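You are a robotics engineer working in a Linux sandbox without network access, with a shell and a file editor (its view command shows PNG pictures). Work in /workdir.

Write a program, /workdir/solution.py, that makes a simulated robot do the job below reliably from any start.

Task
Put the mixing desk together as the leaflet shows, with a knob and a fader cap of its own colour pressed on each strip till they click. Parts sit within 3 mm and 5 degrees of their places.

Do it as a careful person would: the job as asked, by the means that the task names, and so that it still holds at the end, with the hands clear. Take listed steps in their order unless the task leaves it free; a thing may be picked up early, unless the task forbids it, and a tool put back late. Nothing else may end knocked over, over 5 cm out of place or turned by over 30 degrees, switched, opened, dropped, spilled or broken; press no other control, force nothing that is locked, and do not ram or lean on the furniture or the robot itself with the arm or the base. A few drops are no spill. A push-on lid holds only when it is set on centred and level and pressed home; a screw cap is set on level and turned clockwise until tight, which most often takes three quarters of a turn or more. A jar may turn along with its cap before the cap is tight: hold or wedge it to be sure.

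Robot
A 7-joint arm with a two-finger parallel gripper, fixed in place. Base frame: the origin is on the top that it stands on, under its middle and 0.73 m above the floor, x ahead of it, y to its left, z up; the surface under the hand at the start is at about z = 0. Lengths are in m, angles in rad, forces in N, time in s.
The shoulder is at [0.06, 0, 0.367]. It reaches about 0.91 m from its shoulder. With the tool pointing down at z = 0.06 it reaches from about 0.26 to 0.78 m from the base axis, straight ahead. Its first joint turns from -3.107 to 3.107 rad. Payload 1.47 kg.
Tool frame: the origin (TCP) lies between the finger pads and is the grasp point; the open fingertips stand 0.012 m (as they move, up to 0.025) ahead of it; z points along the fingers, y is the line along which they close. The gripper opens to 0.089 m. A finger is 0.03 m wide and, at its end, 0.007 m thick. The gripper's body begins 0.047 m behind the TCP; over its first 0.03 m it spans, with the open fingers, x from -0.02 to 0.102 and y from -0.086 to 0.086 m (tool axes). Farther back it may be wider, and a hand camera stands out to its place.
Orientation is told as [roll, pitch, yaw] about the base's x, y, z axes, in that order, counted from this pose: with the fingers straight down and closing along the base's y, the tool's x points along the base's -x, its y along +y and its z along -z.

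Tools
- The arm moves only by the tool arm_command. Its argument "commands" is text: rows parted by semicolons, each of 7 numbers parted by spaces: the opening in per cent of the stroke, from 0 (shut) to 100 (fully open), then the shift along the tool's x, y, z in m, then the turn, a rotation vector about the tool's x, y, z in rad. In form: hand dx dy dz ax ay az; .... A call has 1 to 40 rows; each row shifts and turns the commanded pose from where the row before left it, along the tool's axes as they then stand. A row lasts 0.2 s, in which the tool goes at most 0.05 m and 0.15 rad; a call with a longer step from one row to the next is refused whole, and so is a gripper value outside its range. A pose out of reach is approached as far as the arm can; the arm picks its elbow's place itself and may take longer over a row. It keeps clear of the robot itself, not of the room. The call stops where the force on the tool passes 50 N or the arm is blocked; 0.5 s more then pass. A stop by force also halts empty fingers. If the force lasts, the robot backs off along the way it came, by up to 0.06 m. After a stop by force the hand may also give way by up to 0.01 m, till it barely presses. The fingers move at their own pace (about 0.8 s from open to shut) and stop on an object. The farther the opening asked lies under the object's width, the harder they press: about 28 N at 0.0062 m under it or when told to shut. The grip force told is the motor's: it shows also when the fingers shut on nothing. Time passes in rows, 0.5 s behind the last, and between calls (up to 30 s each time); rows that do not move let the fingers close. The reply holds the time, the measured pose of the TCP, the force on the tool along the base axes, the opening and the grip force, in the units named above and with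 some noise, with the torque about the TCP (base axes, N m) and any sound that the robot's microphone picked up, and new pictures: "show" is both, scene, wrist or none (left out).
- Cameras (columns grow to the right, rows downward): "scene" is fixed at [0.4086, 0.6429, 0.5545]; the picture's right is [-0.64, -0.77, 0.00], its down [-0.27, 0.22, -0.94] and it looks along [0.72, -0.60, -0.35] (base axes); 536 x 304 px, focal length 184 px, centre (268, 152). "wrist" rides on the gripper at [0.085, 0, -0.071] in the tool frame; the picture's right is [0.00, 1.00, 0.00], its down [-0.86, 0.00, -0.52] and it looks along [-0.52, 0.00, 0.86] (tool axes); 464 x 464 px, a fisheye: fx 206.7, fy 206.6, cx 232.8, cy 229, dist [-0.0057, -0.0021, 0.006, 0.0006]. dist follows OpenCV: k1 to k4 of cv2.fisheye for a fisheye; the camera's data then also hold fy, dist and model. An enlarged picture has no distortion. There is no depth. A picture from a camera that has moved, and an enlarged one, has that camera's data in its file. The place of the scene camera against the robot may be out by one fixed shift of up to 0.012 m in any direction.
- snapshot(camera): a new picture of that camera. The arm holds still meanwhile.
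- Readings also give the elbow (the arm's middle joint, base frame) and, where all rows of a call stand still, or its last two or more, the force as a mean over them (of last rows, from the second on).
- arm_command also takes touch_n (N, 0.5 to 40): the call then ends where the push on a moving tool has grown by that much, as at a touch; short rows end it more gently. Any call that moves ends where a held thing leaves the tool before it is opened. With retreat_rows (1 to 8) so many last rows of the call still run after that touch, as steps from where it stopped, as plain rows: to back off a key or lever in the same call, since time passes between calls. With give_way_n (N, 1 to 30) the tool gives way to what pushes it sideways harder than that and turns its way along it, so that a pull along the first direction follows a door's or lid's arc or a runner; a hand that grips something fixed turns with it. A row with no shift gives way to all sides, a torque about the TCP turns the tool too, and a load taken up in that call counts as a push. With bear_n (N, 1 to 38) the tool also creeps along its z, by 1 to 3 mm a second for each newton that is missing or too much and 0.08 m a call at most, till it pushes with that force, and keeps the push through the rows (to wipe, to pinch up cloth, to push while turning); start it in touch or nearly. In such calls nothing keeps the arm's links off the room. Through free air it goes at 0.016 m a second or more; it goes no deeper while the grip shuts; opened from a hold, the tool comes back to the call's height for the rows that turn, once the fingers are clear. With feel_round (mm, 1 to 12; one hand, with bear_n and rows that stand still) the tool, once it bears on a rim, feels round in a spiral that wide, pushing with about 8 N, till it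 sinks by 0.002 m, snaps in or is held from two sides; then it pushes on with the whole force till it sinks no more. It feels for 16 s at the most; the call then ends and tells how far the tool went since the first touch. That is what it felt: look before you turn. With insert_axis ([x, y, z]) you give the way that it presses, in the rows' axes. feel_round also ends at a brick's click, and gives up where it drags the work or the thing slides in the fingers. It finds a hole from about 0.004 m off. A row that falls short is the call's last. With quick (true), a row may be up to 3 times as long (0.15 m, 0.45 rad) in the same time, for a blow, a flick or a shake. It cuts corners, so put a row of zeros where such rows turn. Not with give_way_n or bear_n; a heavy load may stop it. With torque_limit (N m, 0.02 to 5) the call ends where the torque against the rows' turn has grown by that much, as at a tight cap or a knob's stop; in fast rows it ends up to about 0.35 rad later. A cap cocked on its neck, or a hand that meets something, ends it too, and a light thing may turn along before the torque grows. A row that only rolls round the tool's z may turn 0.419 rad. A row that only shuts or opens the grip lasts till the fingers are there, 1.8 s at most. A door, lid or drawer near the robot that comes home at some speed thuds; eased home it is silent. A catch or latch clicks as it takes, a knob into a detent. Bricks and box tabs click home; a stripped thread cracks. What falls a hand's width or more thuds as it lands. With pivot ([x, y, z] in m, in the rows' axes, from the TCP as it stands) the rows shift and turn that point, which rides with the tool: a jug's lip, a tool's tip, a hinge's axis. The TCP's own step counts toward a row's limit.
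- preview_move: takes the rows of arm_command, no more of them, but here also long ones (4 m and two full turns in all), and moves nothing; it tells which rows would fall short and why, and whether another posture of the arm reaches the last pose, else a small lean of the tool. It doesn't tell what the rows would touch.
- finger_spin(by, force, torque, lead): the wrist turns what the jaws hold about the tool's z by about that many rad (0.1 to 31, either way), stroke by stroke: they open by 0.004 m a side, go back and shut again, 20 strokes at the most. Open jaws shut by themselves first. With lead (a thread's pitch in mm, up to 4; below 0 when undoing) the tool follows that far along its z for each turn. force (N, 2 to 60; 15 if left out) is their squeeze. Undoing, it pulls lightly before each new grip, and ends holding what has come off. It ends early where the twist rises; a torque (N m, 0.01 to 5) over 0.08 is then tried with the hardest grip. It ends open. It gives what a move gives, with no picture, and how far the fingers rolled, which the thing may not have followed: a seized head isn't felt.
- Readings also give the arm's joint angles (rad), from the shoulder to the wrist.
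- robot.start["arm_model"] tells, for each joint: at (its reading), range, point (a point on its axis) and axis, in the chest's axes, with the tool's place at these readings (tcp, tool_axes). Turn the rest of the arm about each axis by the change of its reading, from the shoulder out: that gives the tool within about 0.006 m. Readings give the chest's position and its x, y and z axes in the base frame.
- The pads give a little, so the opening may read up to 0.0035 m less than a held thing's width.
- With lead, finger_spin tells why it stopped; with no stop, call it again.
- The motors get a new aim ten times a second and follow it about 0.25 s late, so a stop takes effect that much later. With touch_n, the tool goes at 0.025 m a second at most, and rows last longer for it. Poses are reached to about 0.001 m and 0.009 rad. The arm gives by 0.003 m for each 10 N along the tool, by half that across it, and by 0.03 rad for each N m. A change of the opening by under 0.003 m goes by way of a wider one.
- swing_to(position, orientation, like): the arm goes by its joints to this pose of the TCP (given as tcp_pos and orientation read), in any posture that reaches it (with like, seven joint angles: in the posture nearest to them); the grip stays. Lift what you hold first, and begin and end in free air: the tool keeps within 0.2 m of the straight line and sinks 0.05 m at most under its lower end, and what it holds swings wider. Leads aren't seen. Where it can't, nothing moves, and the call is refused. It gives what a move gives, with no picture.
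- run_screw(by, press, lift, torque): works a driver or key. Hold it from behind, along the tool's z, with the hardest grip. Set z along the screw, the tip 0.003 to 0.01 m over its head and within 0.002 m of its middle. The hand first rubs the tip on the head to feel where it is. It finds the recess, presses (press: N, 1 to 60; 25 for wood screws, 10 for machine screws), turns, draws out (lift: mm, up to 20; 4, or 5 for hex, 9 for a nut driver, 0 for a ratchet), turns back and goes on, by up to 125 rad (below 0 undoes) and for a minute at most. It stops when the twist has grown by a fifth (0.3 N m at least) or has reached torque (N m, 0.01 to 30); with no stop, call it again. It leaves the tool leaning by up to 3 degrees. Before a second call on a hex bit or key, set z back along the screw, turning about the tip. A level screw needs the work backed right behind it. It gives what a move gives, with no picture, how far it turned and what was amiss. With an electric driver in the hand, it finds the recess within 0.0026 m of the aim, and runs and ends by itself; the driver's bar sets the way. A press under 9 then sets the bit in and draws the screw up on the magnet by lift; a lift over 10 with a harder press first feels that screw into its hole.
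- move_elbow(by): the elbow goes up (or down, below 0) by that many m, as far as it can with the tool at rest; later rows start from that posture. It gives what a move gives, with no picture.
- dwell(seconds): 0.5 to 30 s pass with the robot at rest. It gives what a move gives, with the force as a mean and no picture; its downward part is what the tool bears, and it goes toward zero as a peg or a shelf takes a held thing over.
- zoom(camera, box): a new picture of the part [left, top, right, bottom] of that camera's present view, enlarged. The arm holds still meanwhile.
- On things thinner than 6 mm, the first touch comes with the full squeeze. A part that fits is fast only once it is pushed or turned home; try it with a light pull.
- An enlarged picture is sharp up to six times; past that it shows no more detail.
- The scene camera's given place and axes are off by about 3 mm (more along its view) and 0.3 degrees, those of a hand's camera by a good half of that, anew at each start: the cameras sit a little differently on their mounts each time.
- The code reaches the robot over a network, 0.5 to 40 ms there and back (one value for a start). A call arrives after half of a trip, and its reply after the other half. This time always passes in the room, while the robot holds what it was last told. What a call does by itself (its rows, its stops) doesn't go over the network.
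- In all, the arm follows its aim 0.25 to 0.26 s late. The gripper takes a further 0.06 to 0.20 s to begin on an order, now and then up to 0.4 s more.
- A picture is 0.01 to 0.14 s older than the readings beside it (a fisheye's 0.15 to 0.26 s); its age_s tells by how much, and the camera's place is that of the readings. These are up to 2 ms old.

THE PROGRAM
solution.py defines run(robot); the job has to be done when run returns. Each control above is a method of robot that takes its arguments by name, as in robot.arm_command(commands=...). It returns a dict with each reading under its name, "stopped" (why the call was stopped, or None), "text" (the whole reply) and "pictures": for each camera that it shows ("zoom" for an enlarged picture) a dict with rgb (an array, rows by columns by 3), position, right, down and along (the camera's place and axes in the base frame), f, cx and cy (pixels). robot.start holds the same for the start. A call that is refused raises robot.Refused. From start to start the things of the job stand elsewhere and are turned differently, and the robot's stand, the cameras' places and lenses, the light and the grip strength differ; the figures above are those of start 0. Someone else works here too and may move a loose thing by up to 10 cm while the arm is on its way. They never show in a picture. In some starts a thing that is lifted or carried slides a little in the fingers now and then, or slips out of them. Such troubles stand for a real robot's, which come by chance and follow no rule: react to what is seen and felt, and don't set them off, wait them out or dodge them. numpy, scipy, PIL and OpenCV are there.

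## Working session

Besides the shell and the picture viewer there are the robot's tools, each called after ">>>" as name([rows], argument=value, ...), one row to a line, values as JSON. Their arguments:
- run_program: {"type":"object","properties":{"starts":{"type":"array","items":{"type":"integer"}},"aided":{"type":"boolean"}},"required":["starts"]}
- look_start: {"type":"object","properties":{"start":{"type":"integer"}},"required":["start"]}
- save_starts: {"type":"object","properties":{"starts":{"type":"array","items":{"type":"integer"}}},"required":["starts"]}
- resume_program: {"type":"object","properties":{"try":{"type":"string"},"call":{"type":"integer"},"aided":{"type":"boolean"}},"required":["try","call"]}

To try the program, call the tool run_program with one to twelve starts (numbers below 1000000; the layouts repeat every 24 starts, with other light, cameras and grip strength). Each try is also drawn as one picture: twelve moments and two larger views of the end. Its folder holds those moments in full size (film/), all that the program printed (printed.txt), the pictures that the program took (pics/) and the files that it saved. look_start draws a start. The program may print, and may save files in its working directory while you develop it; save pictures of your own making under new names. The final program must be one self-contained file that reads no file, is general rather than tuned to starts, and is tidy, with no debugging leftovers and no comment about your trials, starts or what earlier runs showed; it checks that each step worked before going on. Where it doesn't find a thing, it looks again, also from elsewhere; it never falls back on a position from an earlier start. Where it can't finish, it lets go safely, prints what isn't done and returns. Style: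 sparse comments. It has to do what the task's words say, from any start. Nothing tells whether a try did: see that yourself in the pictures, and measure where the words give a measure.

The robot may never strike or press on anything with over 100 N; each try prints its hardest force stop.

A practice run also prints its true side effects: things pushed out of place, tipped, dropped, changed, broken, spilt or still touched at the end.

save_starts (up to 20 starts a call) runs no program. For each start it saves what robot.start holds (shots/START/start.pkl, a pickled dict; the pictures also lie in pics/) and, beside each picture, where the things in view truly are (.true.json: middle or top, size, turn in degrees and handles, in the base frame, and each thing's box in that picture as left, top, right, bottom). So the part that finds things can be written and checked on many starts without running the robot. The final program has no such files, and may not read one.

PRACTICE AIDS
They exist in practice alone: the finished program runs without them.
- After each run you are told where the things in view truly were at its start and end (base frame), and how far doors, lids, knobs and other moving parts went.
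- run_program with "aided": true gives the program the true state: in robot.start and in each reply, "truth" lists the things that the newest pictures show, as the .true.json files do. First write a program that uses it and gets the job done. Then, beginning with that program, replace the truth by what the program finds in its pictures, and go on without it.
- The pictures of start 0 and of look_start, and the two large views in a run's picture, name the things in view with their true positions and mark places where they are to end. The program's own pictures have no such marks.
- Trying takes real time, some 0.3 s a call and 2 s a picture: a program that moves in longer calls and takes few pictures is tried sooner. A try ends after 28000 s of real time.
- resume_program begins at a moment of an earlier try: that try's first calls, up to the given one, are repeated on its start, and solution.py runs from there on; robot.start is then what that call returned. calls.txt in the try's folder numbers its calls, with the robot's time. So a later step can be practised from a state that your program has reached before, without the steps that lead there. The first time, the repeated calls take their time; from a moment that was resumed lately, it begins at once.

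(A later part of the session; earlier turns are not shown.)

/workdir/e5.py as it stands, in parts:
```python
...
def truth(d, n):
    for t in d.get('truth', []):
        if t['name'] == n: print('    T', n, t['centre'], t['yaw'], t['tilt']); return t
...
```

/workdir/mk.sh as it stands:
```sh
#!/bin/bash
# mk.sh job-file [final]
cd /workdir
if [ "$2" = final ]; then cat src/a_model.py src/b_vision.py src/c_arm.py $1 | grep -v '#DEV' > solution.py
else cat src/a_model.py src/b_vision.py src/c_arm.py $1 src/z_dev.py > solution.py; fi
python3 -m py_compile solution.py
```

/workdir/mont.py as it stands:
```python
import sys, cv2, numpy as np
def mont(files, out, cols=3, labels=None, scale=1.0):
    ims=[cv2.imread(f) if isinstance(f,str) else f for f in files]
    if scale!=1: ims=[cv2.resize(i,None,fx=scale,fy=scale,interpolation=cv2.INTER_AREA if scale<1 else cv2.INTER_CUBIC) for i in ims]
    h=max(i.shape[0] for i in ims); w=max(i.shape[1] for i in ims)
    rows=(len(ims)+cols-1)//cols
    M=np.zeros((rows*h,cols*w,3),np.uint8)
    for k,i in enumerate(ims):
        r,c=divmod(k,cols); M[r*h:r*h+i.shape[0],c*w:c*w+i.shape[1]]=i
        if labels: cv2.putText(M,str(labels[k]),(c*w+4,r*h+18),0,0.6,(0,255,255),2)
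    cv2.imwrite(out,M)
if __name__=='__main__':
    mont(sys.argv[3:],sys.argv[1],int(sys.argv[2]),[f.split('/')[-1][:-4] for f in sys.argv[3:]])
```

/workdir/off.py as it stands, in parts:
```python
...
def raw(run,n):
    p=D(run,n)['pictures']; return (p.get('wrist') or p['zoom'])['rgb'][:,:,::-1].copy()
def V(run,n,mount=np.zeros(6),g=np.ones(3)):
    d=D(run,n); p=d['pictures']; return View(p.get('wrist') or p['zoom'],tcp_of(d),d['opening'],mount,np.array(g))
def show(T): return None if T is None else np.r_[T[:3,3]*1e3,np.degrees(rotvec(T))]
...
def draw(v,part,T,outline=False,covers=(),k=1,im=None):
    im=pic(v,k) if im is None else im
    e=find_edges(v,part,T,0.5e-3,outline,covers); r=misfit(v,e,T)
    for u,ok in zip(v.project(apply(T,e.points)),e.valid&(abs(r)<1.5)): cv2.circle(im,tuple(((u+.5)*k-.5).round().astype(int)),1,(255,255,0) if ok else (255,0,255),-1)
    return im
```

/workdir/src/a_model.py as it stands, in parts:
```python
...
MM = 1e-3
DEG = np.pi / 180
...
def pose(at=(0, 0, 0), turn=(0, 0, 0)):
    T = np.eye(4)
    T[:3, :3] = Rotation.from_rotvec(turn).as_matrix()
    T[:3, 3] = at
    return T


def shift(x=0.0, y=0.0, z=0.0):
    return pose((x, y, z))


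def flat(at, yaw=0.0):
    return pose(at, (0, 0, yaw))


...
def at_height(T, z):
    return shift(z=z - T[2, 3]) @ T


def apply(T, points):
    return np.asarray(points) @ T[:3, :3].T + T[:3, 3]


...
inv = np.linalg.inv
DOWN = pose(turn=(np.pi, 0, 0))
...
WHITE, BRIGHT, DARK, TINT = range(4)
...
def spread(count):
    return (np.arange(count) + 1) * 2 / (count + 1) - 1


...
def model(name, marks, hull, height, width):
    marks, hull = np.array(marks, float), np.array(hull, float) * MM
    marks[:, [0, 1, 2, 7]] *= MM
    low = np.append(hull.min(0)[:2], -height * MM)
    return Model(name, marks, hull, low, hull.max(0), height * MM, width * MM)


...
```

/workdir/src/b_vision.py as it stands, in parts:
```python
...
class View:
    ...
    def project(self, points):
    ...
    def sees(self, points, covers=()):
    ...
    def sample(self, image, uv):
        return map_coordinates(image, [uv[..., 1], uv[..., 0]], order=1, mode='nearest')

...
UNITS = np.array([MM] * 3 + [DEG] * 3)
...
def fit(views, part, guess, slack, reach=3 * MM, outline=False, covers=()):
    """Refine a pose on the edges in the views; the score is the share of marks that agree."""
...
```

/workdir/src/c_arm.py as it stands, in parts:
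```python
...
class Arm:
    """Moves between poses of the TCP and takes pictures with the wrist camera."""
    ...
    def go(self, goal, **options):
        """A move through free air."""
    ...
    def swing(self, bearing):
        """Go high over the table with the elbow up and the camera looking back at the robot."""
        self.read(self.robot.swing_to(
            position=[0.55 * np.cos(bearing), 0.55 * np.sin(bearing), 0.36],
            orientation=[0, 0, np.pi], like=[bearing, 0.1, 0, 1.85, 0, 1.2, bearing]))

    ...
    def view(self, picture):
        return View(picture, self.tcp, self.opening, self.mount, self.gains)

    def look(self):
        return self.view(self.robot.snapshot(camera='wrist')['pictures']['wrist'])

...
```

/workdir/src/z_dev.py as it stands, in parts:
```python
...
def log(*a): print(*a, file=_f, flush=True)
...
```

View /workdir/v/a.png

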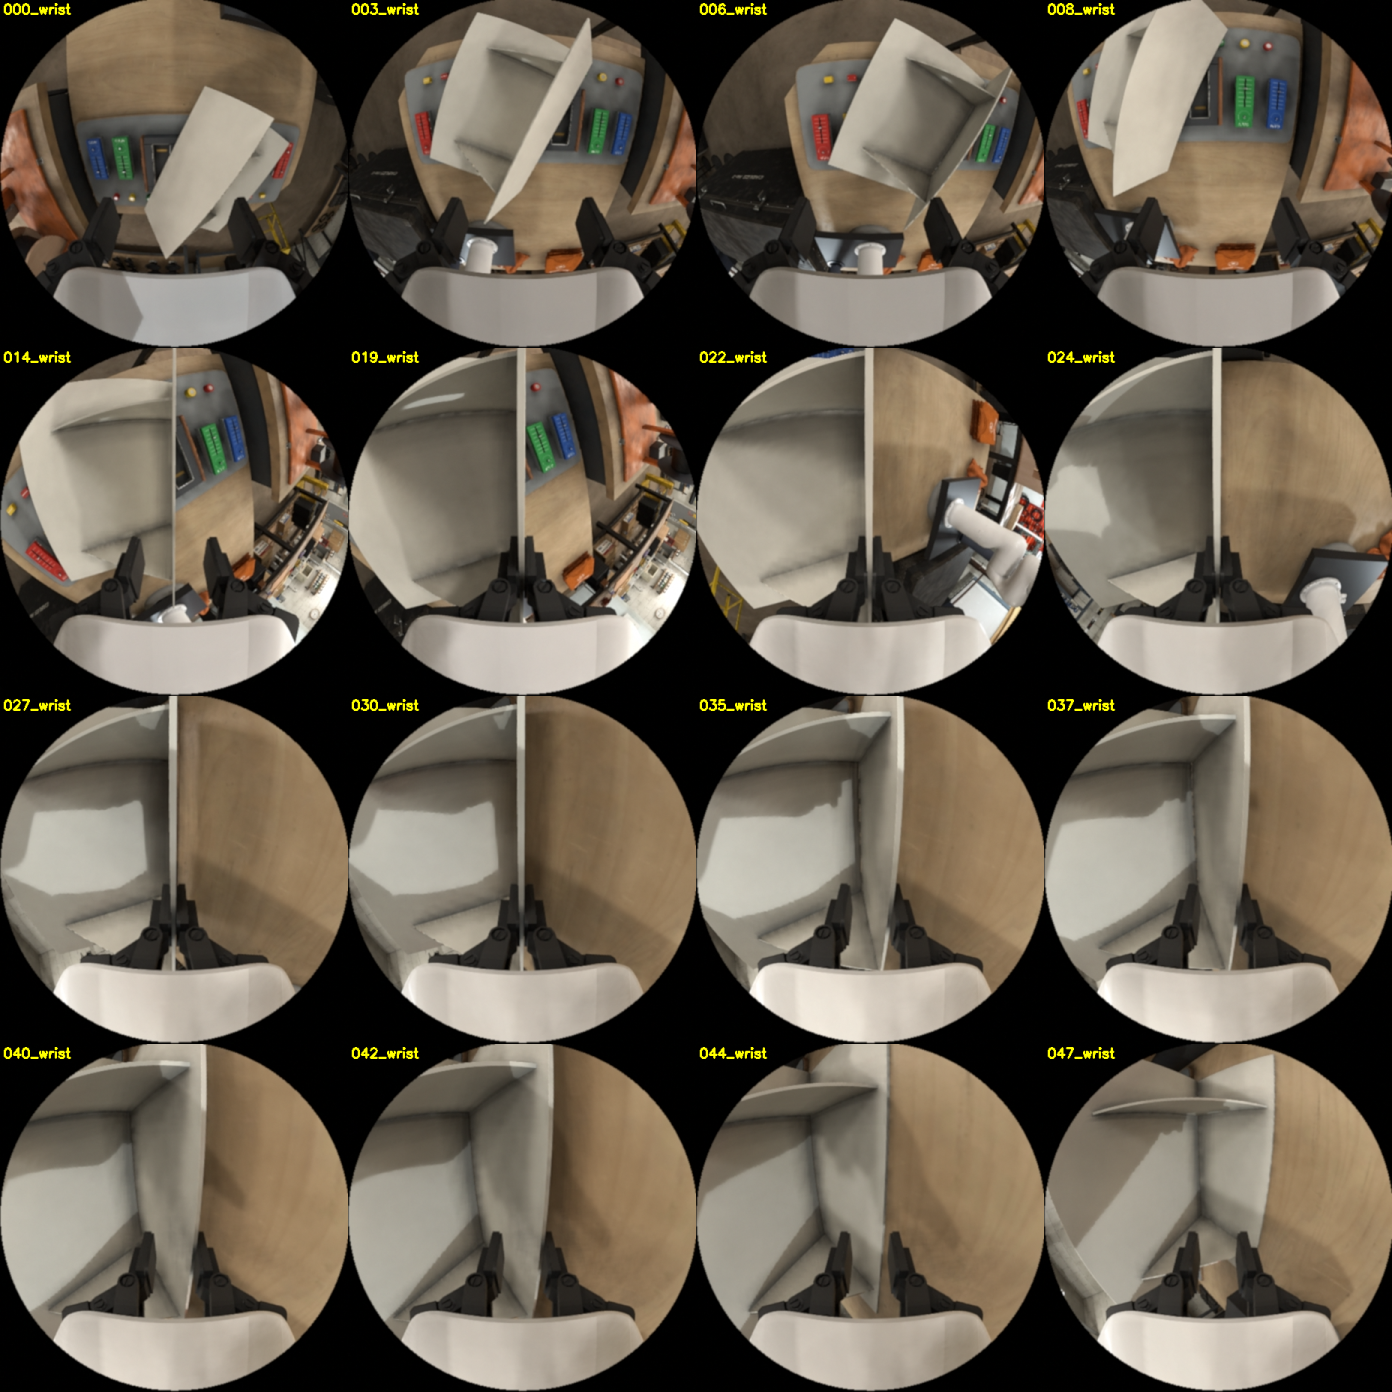

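View /workdir/runs/024_start7/film.png

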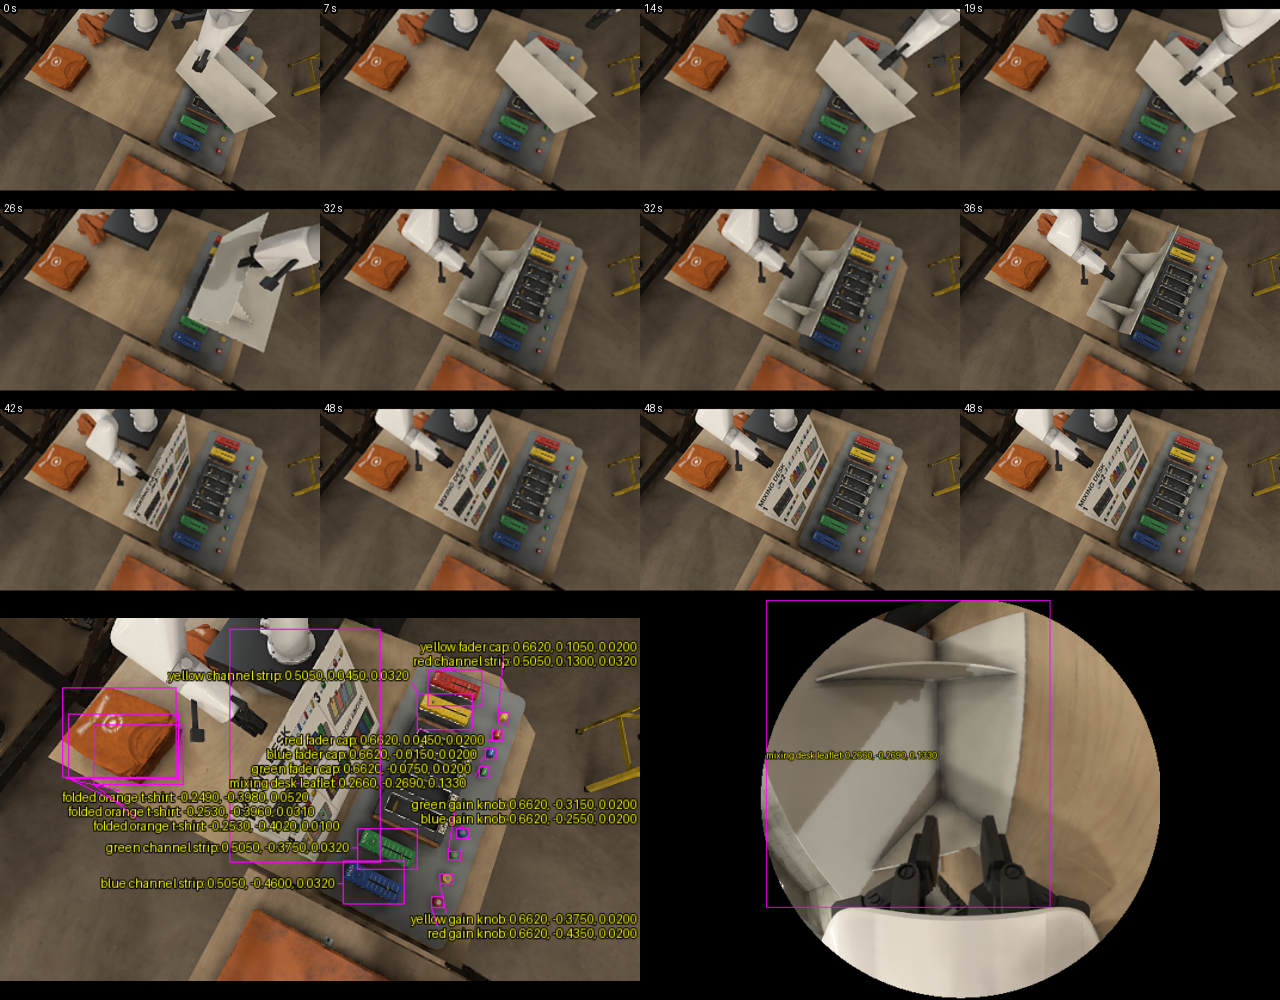

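```bash
cd /workdir; cat > src/x5.py <<'E'

def run(robot):
    arm = Arm(robot)
    arm.go(at_height(arm.tcp, 0.36))
    b = 0.6 * np.arctan2(arm.tcp[1, 3], arm.tcp[0, 3])
    arm.swing(b); arm.look()
    t = REC.truth['mixing desk leaflet']
    c = np.array(t['centre']); b = np.arctan2(c[1], c[0])
    for r, y in ((0.3, 0), (0.55, -0.12), (0.55, 0.12)):
        arm.go(flat((0, 0, 0.36), b) @ shift(r, y) @ DOWN); arm.look()
    print(t)
E
./mk.sh src/x5.py
```

```text
(no output)
```

>>> run_program(starts=[31,55,79,8,32,56], aided=true)

```text
start 31: the program ran to its end; ended at 11 s after 9 calls; force stops 0; side effects: none; picture: runs/025_start31/film.png
truly, at the start (base frame, m): blue channel strip middle [0.505, -0.46, 0.032], turned 90.0 degrees; green channel strip middle [0.505, -0.375, 0.032], turned 90.0 degrees; red channel strip middle [0.505, 0.13, 0.032], turned 90.0 degrees; yellow gain knob middle [0.662, -0.375, 0.02], turned 90.0 degrees; red gain knob middle [0.662, -0.435, 0.02], turned 90.0 degrees; green gain knob middle [0.662, -0.315, 0.02], turned 90.0 degrees; yellow fader cap middle [0.662, 0.105, 0.02], turned 90.0 degrees; mixing desk leaflet middle [0.567, -0.099, 0.069], turned 156.0 degrees; small mixing desk frame middle [0.53, -0.165, 0.028], turned 90.0 degrees; mixer kit board middle [0.55, -0.165, 0.006], turned 90.0 degrees
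truly, at the end (base frame, m): blue channel strip middle [0.505, -0.46, 0.032], turned 90.0 degrees; green channel strip middle [0.505, -0.375, 0.032], turned 90.0 degrees; yellow channel strip middle [0.505, 0.045, 0.032], turned 90.0 degrees; red channel strip middle [0.505, 0.13, 0.032], turned 90.0 degrees; yellow gain knob middle [0.662, -0.375, 0.02], turned 90.0 degrees; red gain knob middle [0.662, -0.435, 0.02], turned 90.0 degrees; green gain knob middle [0.662, -0.315, 0.02], turned 90.0 degrees; yellow fader cap middle [0.662, 0.105, 0.02], turned 90.0 degrees; red fader cap middle [0.662, 0.045, 0.02], turned 90.0 degrees; mixing desk leaflet middle [0.567, -0.099, 0.069], turned 156.0 degrees; small mixing desk frame middle [0.53, -0.165, 0.028], turned 90.0 degrees; mixer kit board middle [0.55, -0.165, 0.006], turned 90.0 degrees
{'name': 'mixing desk leaflet', 'centre': [0.567, -0.099, 0.069], 'size': [0.42, 0.193, 0.265], 'yaw': 156.0, 'tilt': 117, 'foot_top_z': [-0.078, 0.215]}

start 55: the program ran to its end; ended at 11 s after 9 calls; force stops 0; side effects: none; picture: runs/025_start55/film.png
truly, at the start (base frame, m): blue channel strip middle [0.505, -0.46, 0.032], turned 90.0 degrees; green channel strip middle [0.505, -0.375, 0.032], turned 90.0 degrees; yellow channel strip middle [0.505, 0.045, 0.032], turned 90.0 degrees; red channel strip middle [0.505, 0.13, 0.032], turned 90.0 degrees; yellow gain knob middle [0.662, -0.375, 0.02], turned 90.0 degrees; red gain knob middle [0.662, -0.435, 0.02], turned 90.0 degrees; green gain knob middle [0.662, -0.315, 0.02], turned 90.0 degrees; yellow fader cap middle [0.662, 0.105, 0.02], turned 90.0 degrees; red fader cap middle [0.662, 0.045, 0.02], turned 90.0 degrees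; mixing desk leaflet middle [0.567, -0.099, 0.069], turned 156.0 degrees; small mixing desk frame middle [0.53, -0.165, 0.028], turned 90.0 degrees; mixer kit board middle [0.55, -0.165, 0.006], turned 90.0 degrees
truly, at the end (base frame, m): blue channel strip middle [0.505, -0.46, 0.032], turned 90.0 degrees; green channel strip middle [0.505, -0.375, 0.032], turned 90.0 degrees; yellow channel strip middle [0.505, 0.045, 0.032], turned 90.0 degrees; red channel strip middle [0.505, 0.13, 0.032], turned 90.0 degrees; red gain knob middle [0.662, -0.435, 0.02], turned 90.0 degrees; yellow fader cap middle [0.662, 0.105, 0.02], turned 90.0 degrees; red fader cap middle [0.662, 0.045, 0.02], turned 90.0 degrees; mixing desk leaflet middle [0.567, -0.099, 0.069], turned 156.0 degrees; small mixing desk frame middle [0.53, -0.165, 0.028], turned 90.0 degrees; mixer kit board middle [0.55, -0.165, 0.006], turned 90.0 degrees
{'name': 'mixing desk leaflet', 'centre': [0.567, -0.099, 0.069], 'size': [0.42, 0.193, 0.265], 'yaw': 156.0, 'tilt': 117, 'foot_top_z': [-0.078, 0.215]}

start 79: the program ran to its end; ended at 11 s after 9 calls; force stops 0; side effects: none; picture: runs/025_start79/film.png
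truly, at the start (base frame, m): blue channel strip middle [0.505, -0.46, 0.032], turned 90.0 degrees; green channel strip middle [0.505, -0.375, 0.032], turned 90.0 degrees; red channel strip middle [0.505, 0.13, 0.032], turned 90.0 degrees; yellow gain knob middle [0.662, -0.375, 0.02], turned 90.0 degrees; red gain knob middle [0.662, -0.435, 0.02], turned 90.0 degrees; green gain knob middle [0.662, -0.315, 0.02], turned 90.0 degrees; yellow fader cap middle [0.662, 0.105, 0.02], turned 90.0 degrees; mixing desk leaflet middle [0.567, -0.099, 0.069], turned 156.0 degrees; small mixing desk frame middle [0.53, -0.165, 0.028], turned 90.0 degrees; mixer kit board middle [0.55, -0.165, 0.006], turned 90.0 degrees
truly, at the end (base frame, m): blue channel strip middle [0.505, -0.46, 0.032], turned 90.0 degrees; green channel strip middle [0.505, -0.375, 0.032], turned 90.0 degrees; yellow channel strip middle [0.505, 0.045, 0.032], turned 90.0 degrees; red channel strip middle [0.505, 0.13, 0.032], turned 90.0 degrees; yellow gain knob middle [0.662, -0.375, 0.02], turned 90.0 degrees; red gain knob middle [0.662, -0.435, 0.02], turned 90.0 degrees; yellow fader cap middle [0.662, 0.105, 0.02], turned 90.0 degrees; red fader cap middle [0.662, 0.045, 0.02], turned 90.0 degrees; mixing desk leaflet middle [0.567, -0.099, 0.069], turned 156.0 degrees; small mixing desk frame middle [0.53, -0.165, 0.028], turned 90.0 degrees; mixer kit board middle [0.55, -0.165, 0.006], turned 90.0 degrees
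{'name': 'mixing desk leaflet', 'centre': [0.567, -0.099, 0.069], 'size': [0.42, 0.193, 0.265], 'yaw': 156.0, 'tilt': 117, 'foot_top_z': [-0.078, 0.215]}

start 8: the program ran to its end; ended at 13 s after 9 calls; force stops 0; side effects: none; picture: runs/025_start8/film.png
truly, at the start (base frame, m): blue channel strip middle [0.505, -0.46, 0.032], turned 90.0 degrees; green channel strip middle [0.505, -0.375, 0.032], turned 90.0 degrees; yellow channel strip middle [0.505, 0.045, 0.032], turned 90.0 degrees; red channel strip middle [0.499, 0.137, 0.032], turned 85.0 degrees; yellow gain knob middle [0.662, -0.375, 0.02], turned 90.0 degrees; red gain knob middle [0.662, -0.435, 0.02], turned 90.0 degrees; yellow fader cap middle [0.662, 0.105, 0.02], turned 90.0 degrees; flight case left latch middle [0.212, 0.517, -0.015], turned to 0.0 degrees (shut 0.0, open 70.0)
truly, at the end (base frame, m): blue channel strip middle [0.505, -0.46, 0.032], turned 90.0 degrees; green channel strip middle [0.505, -0.375, 0.032], turned 90.0 degrees; red channel strip middle [0.499, 0.137, 0.032], turned 85.0 degrees; yellow gain knob middle [0.662, -0.375, 0.02], turned 90.0 degrees; red gain knob middle [0.662, -0.435, 0.02], turned 90.0 degrees; yellow fader cap middle [0.662, 0.105, 0.02], turned 90.0 degrees; red fader cap middle [0.662, 0.045, 0.02], turned 90.0 degrees; mixing desk leaflet middle [0.57, -0.11, 0.07], turned 137.0 degrees; small mixing desk frame middle [0.53, -0.165, 0.028], turned 90.0 degrees; mixer kit board middle [0.55, -0.165, 0.006], turned 90.0 degrees
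truly, parts that move: flight case left latch turns from 0 (shut) to 70 (open) degrees: 0 at the start, 0 to 0 on the way, 0 at the end
{'name': 'mixing desk leaflet', 'centre': [0.57, -0.11, 0.07], 'size': [0.42, 0.193, 0.265], 'yaw': 137.0, 'tilt': 119, 'foot_top_z': [-0.082, 0.221]}

start 32: the program ran to its end; ended at 12 s after 9 calls; force stops 0; side effects: none; picture: runs/025_start32/film.png
truly, at the start (base frame, m): blue channel strip middle [0.505, -0.46, 0.032], turned 90.0 degrees; green channel strip middle [0.505, -0.375, 0.032], turned 90.0 degrees; yellow channel strip middle [0.505, 0.045, 0.032], turned 90.0 degrees; red channel strip middle [0.499, 0.137, 0.032], turned 85.0 degrees; yellow gain knob middle [0.662, -0.375, 0.02], turned 90.0 degrees; red gain knob middle [0.662, -0.435, 0.02], turned 90.0 degrees; yellow fader cap middle [0.662, 0.105, 0.02], turned 90.0 degrees; red fader cap middle [0.662, 0.045, 0.02], turned 90.0 degrees
truly, at the end (base frame, m): blue channel strip middle [0.505, -0.46, 0.032], turned 90.0 degrees; green channel strip middle [0.505, -0.375, 0.032], turned 90.0 degrees; red channel strip middle [0.499, 0.137, 0.032], turned 85.0 degrees; yellow gain knob middle [0.662, -0.375, 0.02], turned 90.0 degrees; red gain knob middle [0.662, -0.435, 0.02], turned 90.0 degrees; yellow fader cap middle [0.662, 0.105, 0.02], turned 90.0 degrees; red fader cap middle [0.662, 0.045, 0.02], turned 90.0 degrees; mixing desk leaflet middle [0.57, -0.11, 0.07], turned 137.0 degrees; small mixing desk frame middle [0.53, -0.165, 0.028], turned 90.0 degrees; mixer kit board middle [0.55, -0.165, 0.006], turned 90.0 degrees
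{'name': 'mixing desk leaflet', 'centre': [0.57, -0.11, 0.07], 'size': [0.42, 0.193, 0.265], 'yaw': 137.0, 'tilt': 119, 'foot_top_z': [-0.082, 0.221]}

start 56: the program ran to its end; ended at 12 s after 9 calls; force stops 0; side effects: none; picture: runs/025_start56/film.png
truly, at the start (base frame, m): blue channel strip middle [0.505, -0.46, 0.032], turned 90.0 degrees; green channel strip middle [0.505, -0.375, 0.032], turned 90.0 degrees; red channel strip middle [0.499, 0.137, 0.032], turned 85.0 degrees; yellow gain knob middle [0.662, -0.375, 0.02], turned 90.0 degrees; red gain knob middle [0.662, -0.435, 0.02], turned 90.0 degrees; mixing desk leaflet middle [0.57, -0.11, 0.07], turned 137.0 degrees; small mixing desk frame middle [0.53, -0.165, 0.028], turned 90.0 degrees; mixer kit board middle [0.55, -0.165, 0.006], turned 90.0 degrees
truly, at the end (base frame, m): blue channel strip middle [0.505, -0.46, 0.032], turned 90.0 degrees; green channel strip middle [0.505, -0.375, 0.032], turned 90.0 degrees; red channel strip middle [0.499, 0.137, 0.032], turned 85.0 degrees; yellow gain knob middle [0.662, -0.375, 0.02], turned 90.0 degrees; red gain knob middle [0.662, -0.435, 0.02], turned 90.0 degrees; yellow fader cap middle [0.662, 0.105, 0.02], turned 90.0 degrees; red fader cap middle [0.662, 0.045, 0.02], turned 90.0 degrees; mixing desk leaflet middle [0.57, -0.11, 0.07], turned 137.0 degrees; small mixing desk frame middle [0.53, -0.165, 0.028], turned 90.0 degrees; mixer kit board middle [0.55, -0.165, 0.006], turned 90.0 degrees
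{'name': 'mixing desk leaflet', 'centre': [0.57, -0.11, 0.07], 'size': [0.42, 0.193, 0.265], 'yaw': 137.0, 'tilt': 119, 'foot_top_z': [-0.082, 0.221]}
```

```bash
cd /workdir; python3 - <<'E'
from off import *
ims=[raw(f'025_start{s}',n) for s in (31,55,79,8,32,56) for n in (3,5,7,9)]
mont(ims,'v/a.png',6,scale=0.55)
E
```

```text
(no output)
```

View /workdir/v/a.png

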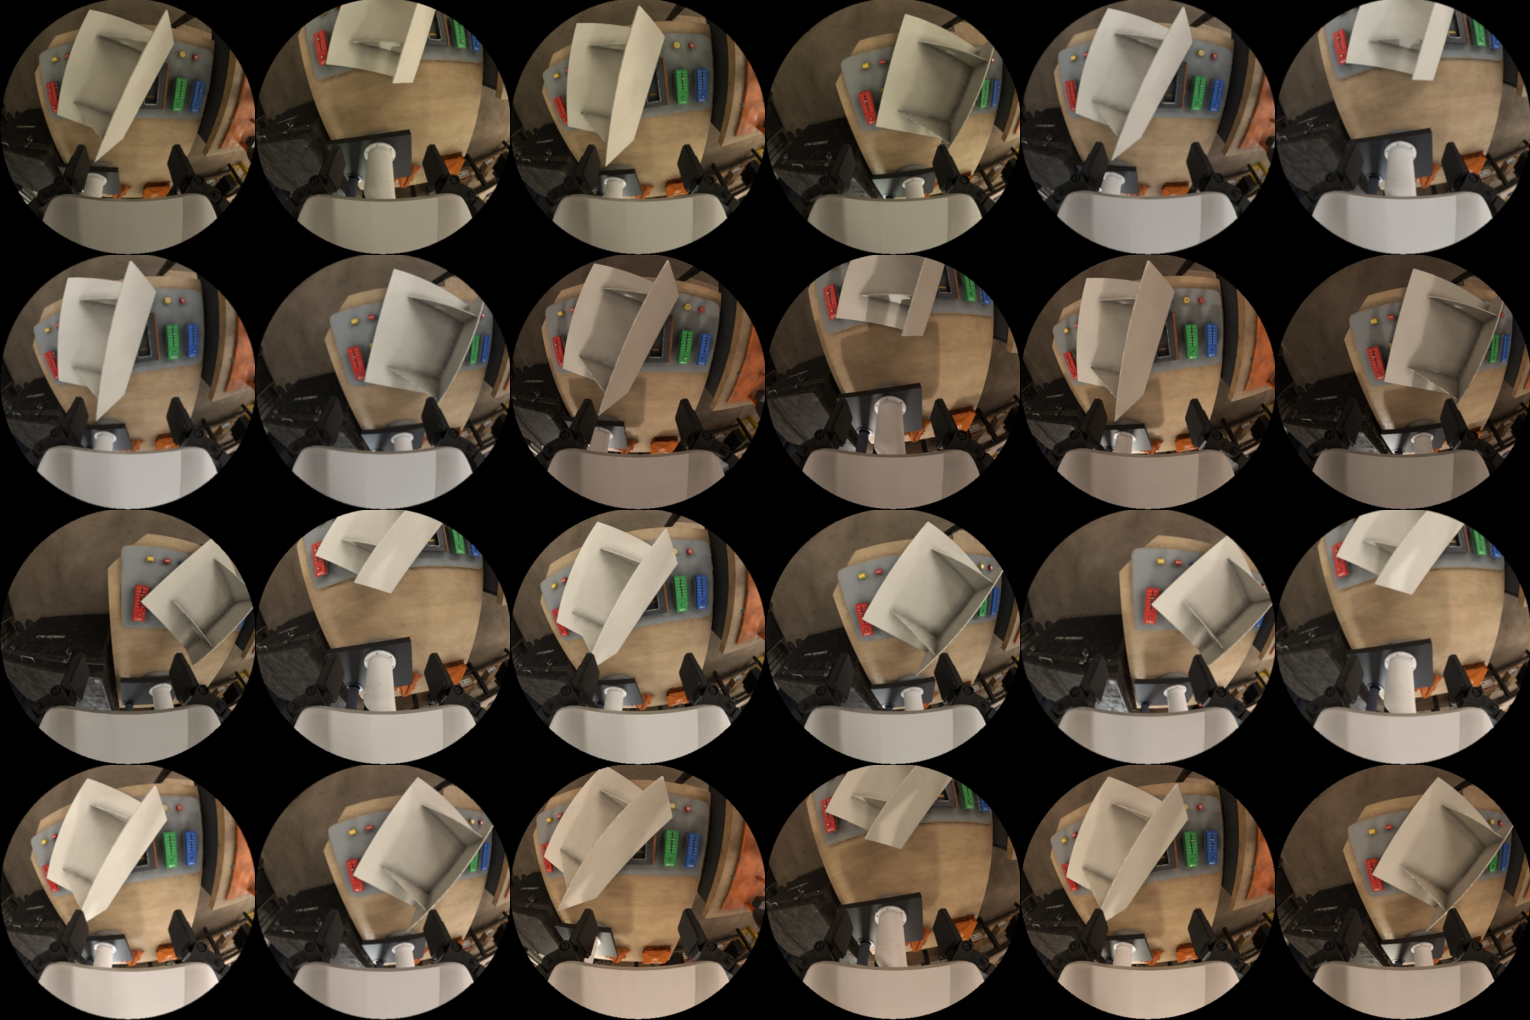

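```bash
cd /workdir; cat > f1.py <<'E'
from off import *
FACE, FOOT, HALF, SLOPE = 297, 193, 210, 63 * DEG
rim = FOOT * np.array([np.cos(SLOPE), 0, np.sin(SLOPE)])
marks = [(FACE, t * HALF, 0, 1, 0, 0, WHITE, 0) for t in spread(16)] \
    + [(195 + t * 100, s * HALF, 0, 0, s, 0, WHITE, 0) for t in spread(8) for s in (-1, 1)] \
    + [(*(k * rim + (0, s * HALF, 0)), 0, s, 0, WHITE, 0) for k in (0.3, 0.5, 0.7, 0.9) for s in (-1, 1)]
EASEL = model('leaflet', marks, [(0, -HALF, 0), (FACE, HALF, 172)], 0, 3)
def plan(view, image, z, cell):
    x, y = np.meshgrid(*[np.arange(-0.7, 0.7, cell)] * 2)
    grid = np.stack([x + view.eye[0, 3], y + view.eye[1, 3], np.full_like(x, z)], -1)
    return np.where(view.sees(grid), view.sample(image, view.project(grid)), np.nan), grid
def spot_easel(view, cell=7 * MM, z=0.045):
    shade = cv2.GaussianBlur(np.log(view.white + 8), (0, 0), 1.5)
    plans = {h: plan(view, shade, z + h, cell)[0] for h in set(EASEL.marks[:, 2])}
    grid = plan(view, shade, z, cell)[1]
    best = (0, None)
    for yaw in np.arange(0, 360, 4) * DEG:
        score = 0
        for mark in EASEL.marks:
            inner, outer = (np.roll(plans[mark[2]], -np.rint(apply(flat((0, 0, 0), yaw), mark[:3] + d * mark[3:6])[:2] / cell).astype(int), (1, 0)) for d in (-0.01, 0.01))
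            score += np.nan_to_num(np.clip(inner - outer, -0.3, 0.25)) / len(EASEL.marks)
        i = np.unravel_index(score.argmax(), score.shape)
        best = max(best, (score[i], flat(grid[i], yaw)), key=lambda r: r[0])
    return best
def truth(s):
    c, yaw = ((0.567, -0.099, 0.069), 156) if s % 24 == 7 else ((0.57, -0.11, 0.07), 137)
    a = np.radians(yaw); L = -np.array([np.cos(a), np.sin(a), 0]); f = np.cross((0, 0, 1), L)
    return flat(np.array(c) - 0.162 * f - (0, 0, 0.026), np.arctan2(f[1], f[0]))
if __name__ == '__main__':
    for s in (31, 55, 79, 8, 32, 56):
        for n in (3, 7, 9):
            t = time.time(); sc, T = spot_easel(V(f'025_start{s}', n)); print(s, n, round(sc, 3), show(inv(truth(s)) @ T), round(time.time() - t, 1))
    for r in sorted(glob.glob('runs/018_*') + glob.glob('runs/017_*') + glob.glob('runs/013_*')):
        r = r[5:]
        sc, T = spot_easel(V(r, 3)); print(r, round(sc, 3), show(T))
E
python3 f1.py
```

```text
31 3 0.232 [ 5.55 11.13  2.    0.    0.   -2.  ] 2.2
31 7 0.224 [ 8.9   7.04  2.    0.    0.   -2.  ] 2.4
31 9 0.2 [12.32 -5.56  2.    0.    0.    2.  ] 2.3
55 3 0.233 [ 7.56  7.1   2.    0.    0.   -2.  ] 1.9
55 7 0.226 [ 12.22 -11.73   2.     0.     0.     2.  ] 1.8
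55 9 0.201 [ 5.84  8.74  2.    0.    0.   -2.  ] 1.5
79 3 0.213 [13.8  13.49  2.    0.    0.   -2.  ] 1.9
79 7 0.217 [16.74 -6.88  2.    0.    0.    2.  ] 1.6
79 9 0.203 [16.36  8.72  2.    0.    0.   -2.  ] 2.1
8 3 0.16 [310.52 -13.96   1.     0.     0.   177.  ] 1.6
8 7 0.204 [ 7.51 -3.1   1.    0.    0.    1.  ] 1.8
8 9 0.207 [ 9.36 -6.7   1.    0.    0.    1.  ] 1.7
32 3 0.157 [4.97 1.38 1.   0.   0.   1.  ] 1.6
32 7 0.211 [4.88 0.6  1.   0.   0.   1.  ] 1.6
32 9 0.207 [16.41 -1.35  1.    0.    0.    1.  ] 2.0
56 3 0.177 [10.53  2.46  1.    0.    0.    1.  ] 1.9
56 7 0.191 [12.48 -6.52  1.    0.    0.    1.  ] 1.5
56 9 0.213 [ 6.07 -1.84  1.    0.    0.    1.  ] 1.8
013_start2 0.168 [140.7   5.8  45.    0.    0.    0. ]
013_start3 0.194 [ 746.7 -341.6   45.     0.     0.   180. ]
013_start4 0.179 [ 751.  -343.7   45.     0.     0.   180. ]
013_start5 0.17 [150.5  10.8  45.    0.    0.    0. ]
013_start6 0.181 [654.5 156.2  45.    0.    0.  180. ]
013_start9 0.164 [  20.  -125.3   45.     0.     0.     4. ]
017_start13 0.18 [140.8   3.4  45.    0.    0.    4. ]
017_start14 0.18 [149.4   5.5  45.    0.    0.    0. ]
017_start15 0.174 [154.1 -32.6  45.    0.    0.    8. ]
017_start2 0.167 [140.4   6.5  45.    0.    0.    0. ]
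017_start20 0.181 [ 702.5 -298.8   45.     0.     0.   180. ]
017_start22 0.182 [ 702.6 -293.3   45.     0.     0.   180. ]
017_start23 0.176 [ 499.9 -198.9   45.    -0.    -0.   -92. ]
017_start24 0.174 [147.1 -18.2  45.    0.    0.    0. ]
017_start25 0.171 [ 704.9 -293.1   45.     0.     0.   180. ]
017_start29 0.179 [145.9  12.2  45.    0.    0.    0. ]
017_start6 0.182 [654.7 156.   45.    0.    0.  180. ]
017_start9 0.165 [139.3  -7.2  45.    0.    0.    0. ]
018_start14 0.181 [142.5  12.3  45.    0.    0.    0. ]
018_start23 0.176 [ 501.3 -198.5   45.    -0.    -0.   -92. ]
018_start34 0.185 [ 751.2 -337.9   45.     0.     0.   180. ]
018_start35 0.176 [ 748.4 -342.8   45.     0.     0.   180. ]
018_start36 0.174 [182.3 -53.1  45.    0.    0.    0. ]
018_start37 0.168 [  60.8 -256.9   45.     0.     0.     0. ]
018_start38 0.164 [ 403.8 -289.8   45.     0.     0.     0. ]
018_start40 0.167 [ 159.8 -380.1   45.     0.     0.    76. ]
018_start42 0.2 [ 193.4 -360.7   45.     0.     0.     4. ]
018_start44 0.17 [160.  -26.4  45.    0.    0.    8. ]
```

```bash
cd /workdir; cat > f2.py <<'E'
from f1 import *
def plan(view, image, grid):
    return np.where(view.sees(grid), view.sample(image, view.project(grid)), np.nan)
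def ground(at, cell, z, size=0.6):
    x, y = np.meshgrid(*[np.arange(-size, size, cell)] * 2)
    return np.stack([x + at[0], y + at[1], np.full_like(x, z)], -1)
def spot_easel(views, cell=8 * MM):
    grid = ground(views[0].eye[:3, 3], cell, 0.045)
    shades = [cv2.GaussianBlur(np.log(view.white + 8), (0, 0), 1.5) for view in views]
    plans = {h: np.dstack([plan(view, shade, grid + (0, 0, h)) for view, shade in zip(views, shades)]) for h in set(EASEL.marks[:, 2])}
    best = (0, None)
    for yaw in np.arange(0, 360, 4) * DEG:
        score = 0
        for mark in EASEL.marks:
            inner, outer = (np.roll(plans[mark[2]], -np.rint(apply(flat((0, 0, 0), yaw), mark[:3] + d * mark[3:6])[:2] / cell).astype(int), (1, 0)) for d in (-0.01, 0.01))
            score += np.nansum(np.clip(inner - outer, -0.3, 0.25), 2) / len(EASEL.marks) / len(views)
        i = np.unravel_index(score.argmax(), score.shape)
        best = max(best, (score[i], flat(grid[i], yaw)), key=lambda r: r[0])
    return best
if __name__ == '__main__':
    ims = []
    for s in (31, 55, 79, 8, 32, 56):
        vs = [V(f'025_start{s}', n) for n in (7, 9)]
        t = time.time(); sc, T = spot_easel(vs); print(s, round(sc, 3), show(inv(truth(s)) @ T), round(time.time() - t, 1))
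        f = fit(vs, EASEL, T, UNITS * (20, 20, 20, 3, 3, 5), reach=20 * MM)
        print('   fit', round(f.score, 2), show(inv(truth(s)) @ f.pose), 'rim', (apply(inv(truth(s)) @ f.pose, rim * MM) - rim * MM) * 1e3)
        ims += [draw(v, EASEL, f.pose) for v in vs]
    mont(ims, 'v/a.png', 4, scale=0.8)
    for r in sorted(glob.glob('runs/018_*')):
        r = r[5:]; vs = [V(r, 3)]
        sc, T = spot_easel(vs); f = fit(vs, EASEL, T, UNITS * (20, 20, 20, 3, 3, 5), reach=20 * MM); print(r, round(sc, 3), show(T), round(f.score, 2))
E
python3 f2.py
```

```text
31 0.208 [14.9 -8.9  2.   0.   0.   2. ] 3.9
   fit 0.86 [10.78  0.57  3.07  0.73 -1.72 -0.36] rim [ 5.58 -2.16  5.6 ]
55 0.208 [12.42  2.58  2.    0.    0.   -2.  ] 4.8
   fit 0.89 [ 9.44  0.38  2.91 -0.48 -2.42 -0.69] rim [2.1  0.82 6.46]
79 0.204 [ 17.05 -10.02   2.     0.     0.     2.  ] 4.4
   fit 0.88 [12.83 -0.42  7.27  0.07 -1.26 -0.34] rim [ 9.03 -1.12  9.15]
8 0.201 [12.38 -5.39  1.    0.    0.    1.  ] 4.0
   fit 0.86 [ 8.99 -4.32  9.46  1.04 -0.66  0.25] rim [ 7.01 -7.07 10.44]
32 0.204 [ 9.07 -0.96  1.    0.    0.    1.  ] 4.0
   fit 0.76 [ 9.82 -2.74 15.89  0.93  1.5   0.34] rim [14.3  -5.   13.52]
56 0.203 [12.58 -3.7   1.    0.    0.    1.  ] 4.3
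   fit 0.84 [10.17 -2.66  8.57  1.06 -1.16  0.22] rim [ 6.69 -5.53 10.28]
018_start14 0.181 [148.5   8.3  45.    0.    0.    0. ] 0.58
018_start23 0.176 [149.3 -12.5  45.    0.    0.    0. ] 0.67
018_start34 0.193 [ 753.2 -339.9   45.     0.     0.   180. ] 0.86
018_start35 0.174 [ 745.4 -164.8   45.     0.     0.   180. ] 0.72
018_start36 0.167 [ 748.3 -359.1   45.     0.     0.   180. ] 0.82
018_start37 0.17 [  58.8 -251.9   45.     0.     0.     0. ] 0.71
018_start38 0.169 [ 402.8 -291.8   45.     0.     0.     0. ] 0.72
018_start40 0.162 [140.8  -6.1  45.    0.    0.    0. ] 0.62
018_start42 0.189 [ 750.4 -338.7   45.     0.     0.   180. ] 0.83
018_start44 0.176 [151.  -17.4  45.    0.    0.    0. ] 0.61
```

View /workdir/v/a.png

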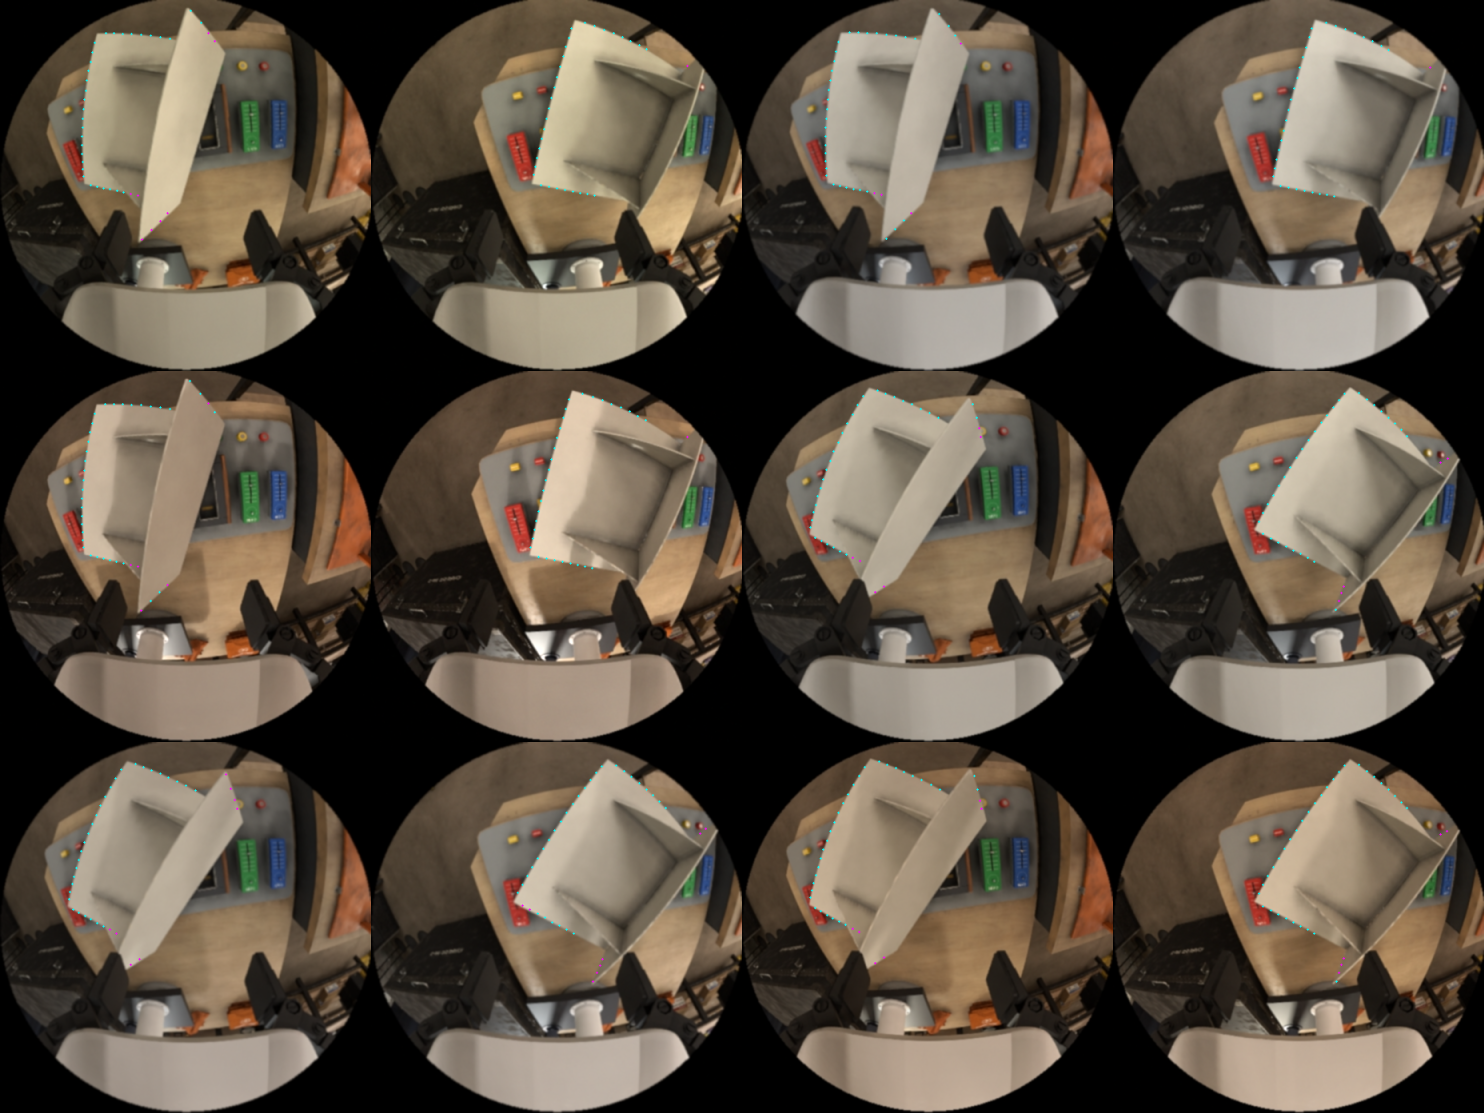

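```bash
cd /workdir; cat > f3.py <<'E'
from f2 import *
from scipy.optimize import minimize
def lines(p):
    face, foot, slope, half = p
    r = foot * np.array([np.cos(slope * DEG), 0, np.sin(slope * DEG)]); y = np.array([0, half, 0]); F = np.array([face, 0, 0])
    return [(F - y, F + y), (0.3 * F + y, F + y), (0.3 * F - y, F - y), (r - y, r + y), (y, r + y), (-y, r - y), (-y, y)]
for runs, s in (([('024_start7', n) for n in (3, 5, 7)] + [('024_start7', 0)], 7), ([('025_start31', n) for n in (0, 3, 5, 7, 9)], 7), ([('025_start8', n) for n in (0, 3, 5, 7, 9)], 8), ([('025_start56', n) for n in (0, 3, 5, 7, 9)], 8)):
    vs = [V(*r) for r in runs]
    def cost(x, sig):
        T = truth(s) @ pose(x[:3] * MM, x[3:6] * DEG / 3); tot = 0
        for v, G in zip(vs, sig):
            for a, b in lines((x[6], x[7], x[8] / 3, x[9])):
                P = apply(T, (a + (b - a) * np.linspace(0.03, 0.97, 25)[:, None]) * MM); uv = v.project(P)
                t = np.gradient(uv, axis=0); t /= np.linalg.norm(t, axis=1, keepdims=True)
                g = abs(v.sample(G[0], uv) * t[:, 1] - v.sample(G[1], uv) * t[:, 0])
                tot += (np.sqrt(g) * v.sees(P)).sum()
        return -tot
    x = np.array([0, 0, 4, 0, 0, 0, 303, 193, 189, 210.])
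    for sg in (3, 2, 1.2):
        sig = []
        for v in vs:
            L = cv2.GaussianBlur(np.log(v.white + 8), (0, 0), sg); sig.append((cv2.Sobel(L, -1, 1, 0), cv2.Sobel(L, -1, 0, 1)))
        x = minimize(cost, x, args=(sig,), method='Nelder-Mead', options=dict(initial_simplex=x + np.vstack([np.zeros(10), np.eye(10) * 2 * sg]), maxfev=1200)).x
    print(x[:3], x[3:6] / 3, 'face', x[6].round(1), 'foot', x[7].round(1), 'slope', (x[8] / 3).round(1), 'half', x[9].round(1))
E
python3 f3.py
```

```text
[0.8  1.49 1.69] [-0.02 -2.9  -0.63] face 305.1 foot 193.5 slope 60.1 half 210.8
[1.57 2.05 1.53] [ 0.32 -2.08 -0.44] face 306.3 foot 191.8 slope 60.6 half 211.1
[ 0.55 -4.28  8.94] [ 0.37 -0.02  0.56] face 305.1 foot 195.0 slope 61.0 half 211.4
[ 1.31 -1.58  3.01] [ 0.98 -1.77  0.16] face 306.2 foot 200.3 slope 59.8 half 212.0
```

```bash
cd /workdir; cat > f4.py <<'E'
from f2 import *
ims=[]
for s in (31, 55, 79, 8, 32, 56):
    v = V(f'025_start{s}', 5)
    grid = ground((0.25, -0.1), 4 * MM, 0, 0.5)
    rgb = np.dstack([np.nan_to_num(plan(v, v.rgb[..., k], grid)) for k in range(3)])
    ims.append(np.clip(rgb[..., ::-1] * 1.4, 0, 255).astype(np.uint8))
    L = np.log(rgb + 8); ch = np.dstack([L[..., 0] - L[..., 1], L[..., 1] - L[..., 2]])
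    ref = np.median(ch[70:110, 110:140].reshape(-1, 2), 0)
    d = np.linalg.norm(cv2.GaussianBlur(ch, (0, 0), 1.5) - ref, axis=2)
    print(s, ref, np.percentile(d[40:130, 105:150], [50, 90, 99, 100]))
    ims.append(cv2.applyColorMap(np.clip(d * 255 / 0.3, 0, 255).astype(np.uint8), cv2.COLORMAP_JET))
mont(ims, 'v/a.png', 4, scale=1.4)
E
python3 f4.py
```

```text
31 [0.18 0.35] [0.01 0.02 0.21 0.21]
55 [0.16 0.25] [0.01 0.02 0.2  0.21]
79 [0.22 0.31] [0.01 0.02 0.17 0.19]
8 [0.17 0.28] [0.01 0.02 0.21 0.21]
32 [0.18 0.27] [0.01 0.02 0.2  0.2 ]
56 [0.24 0.35] [0.01 0.02 0.21 0.22]
```

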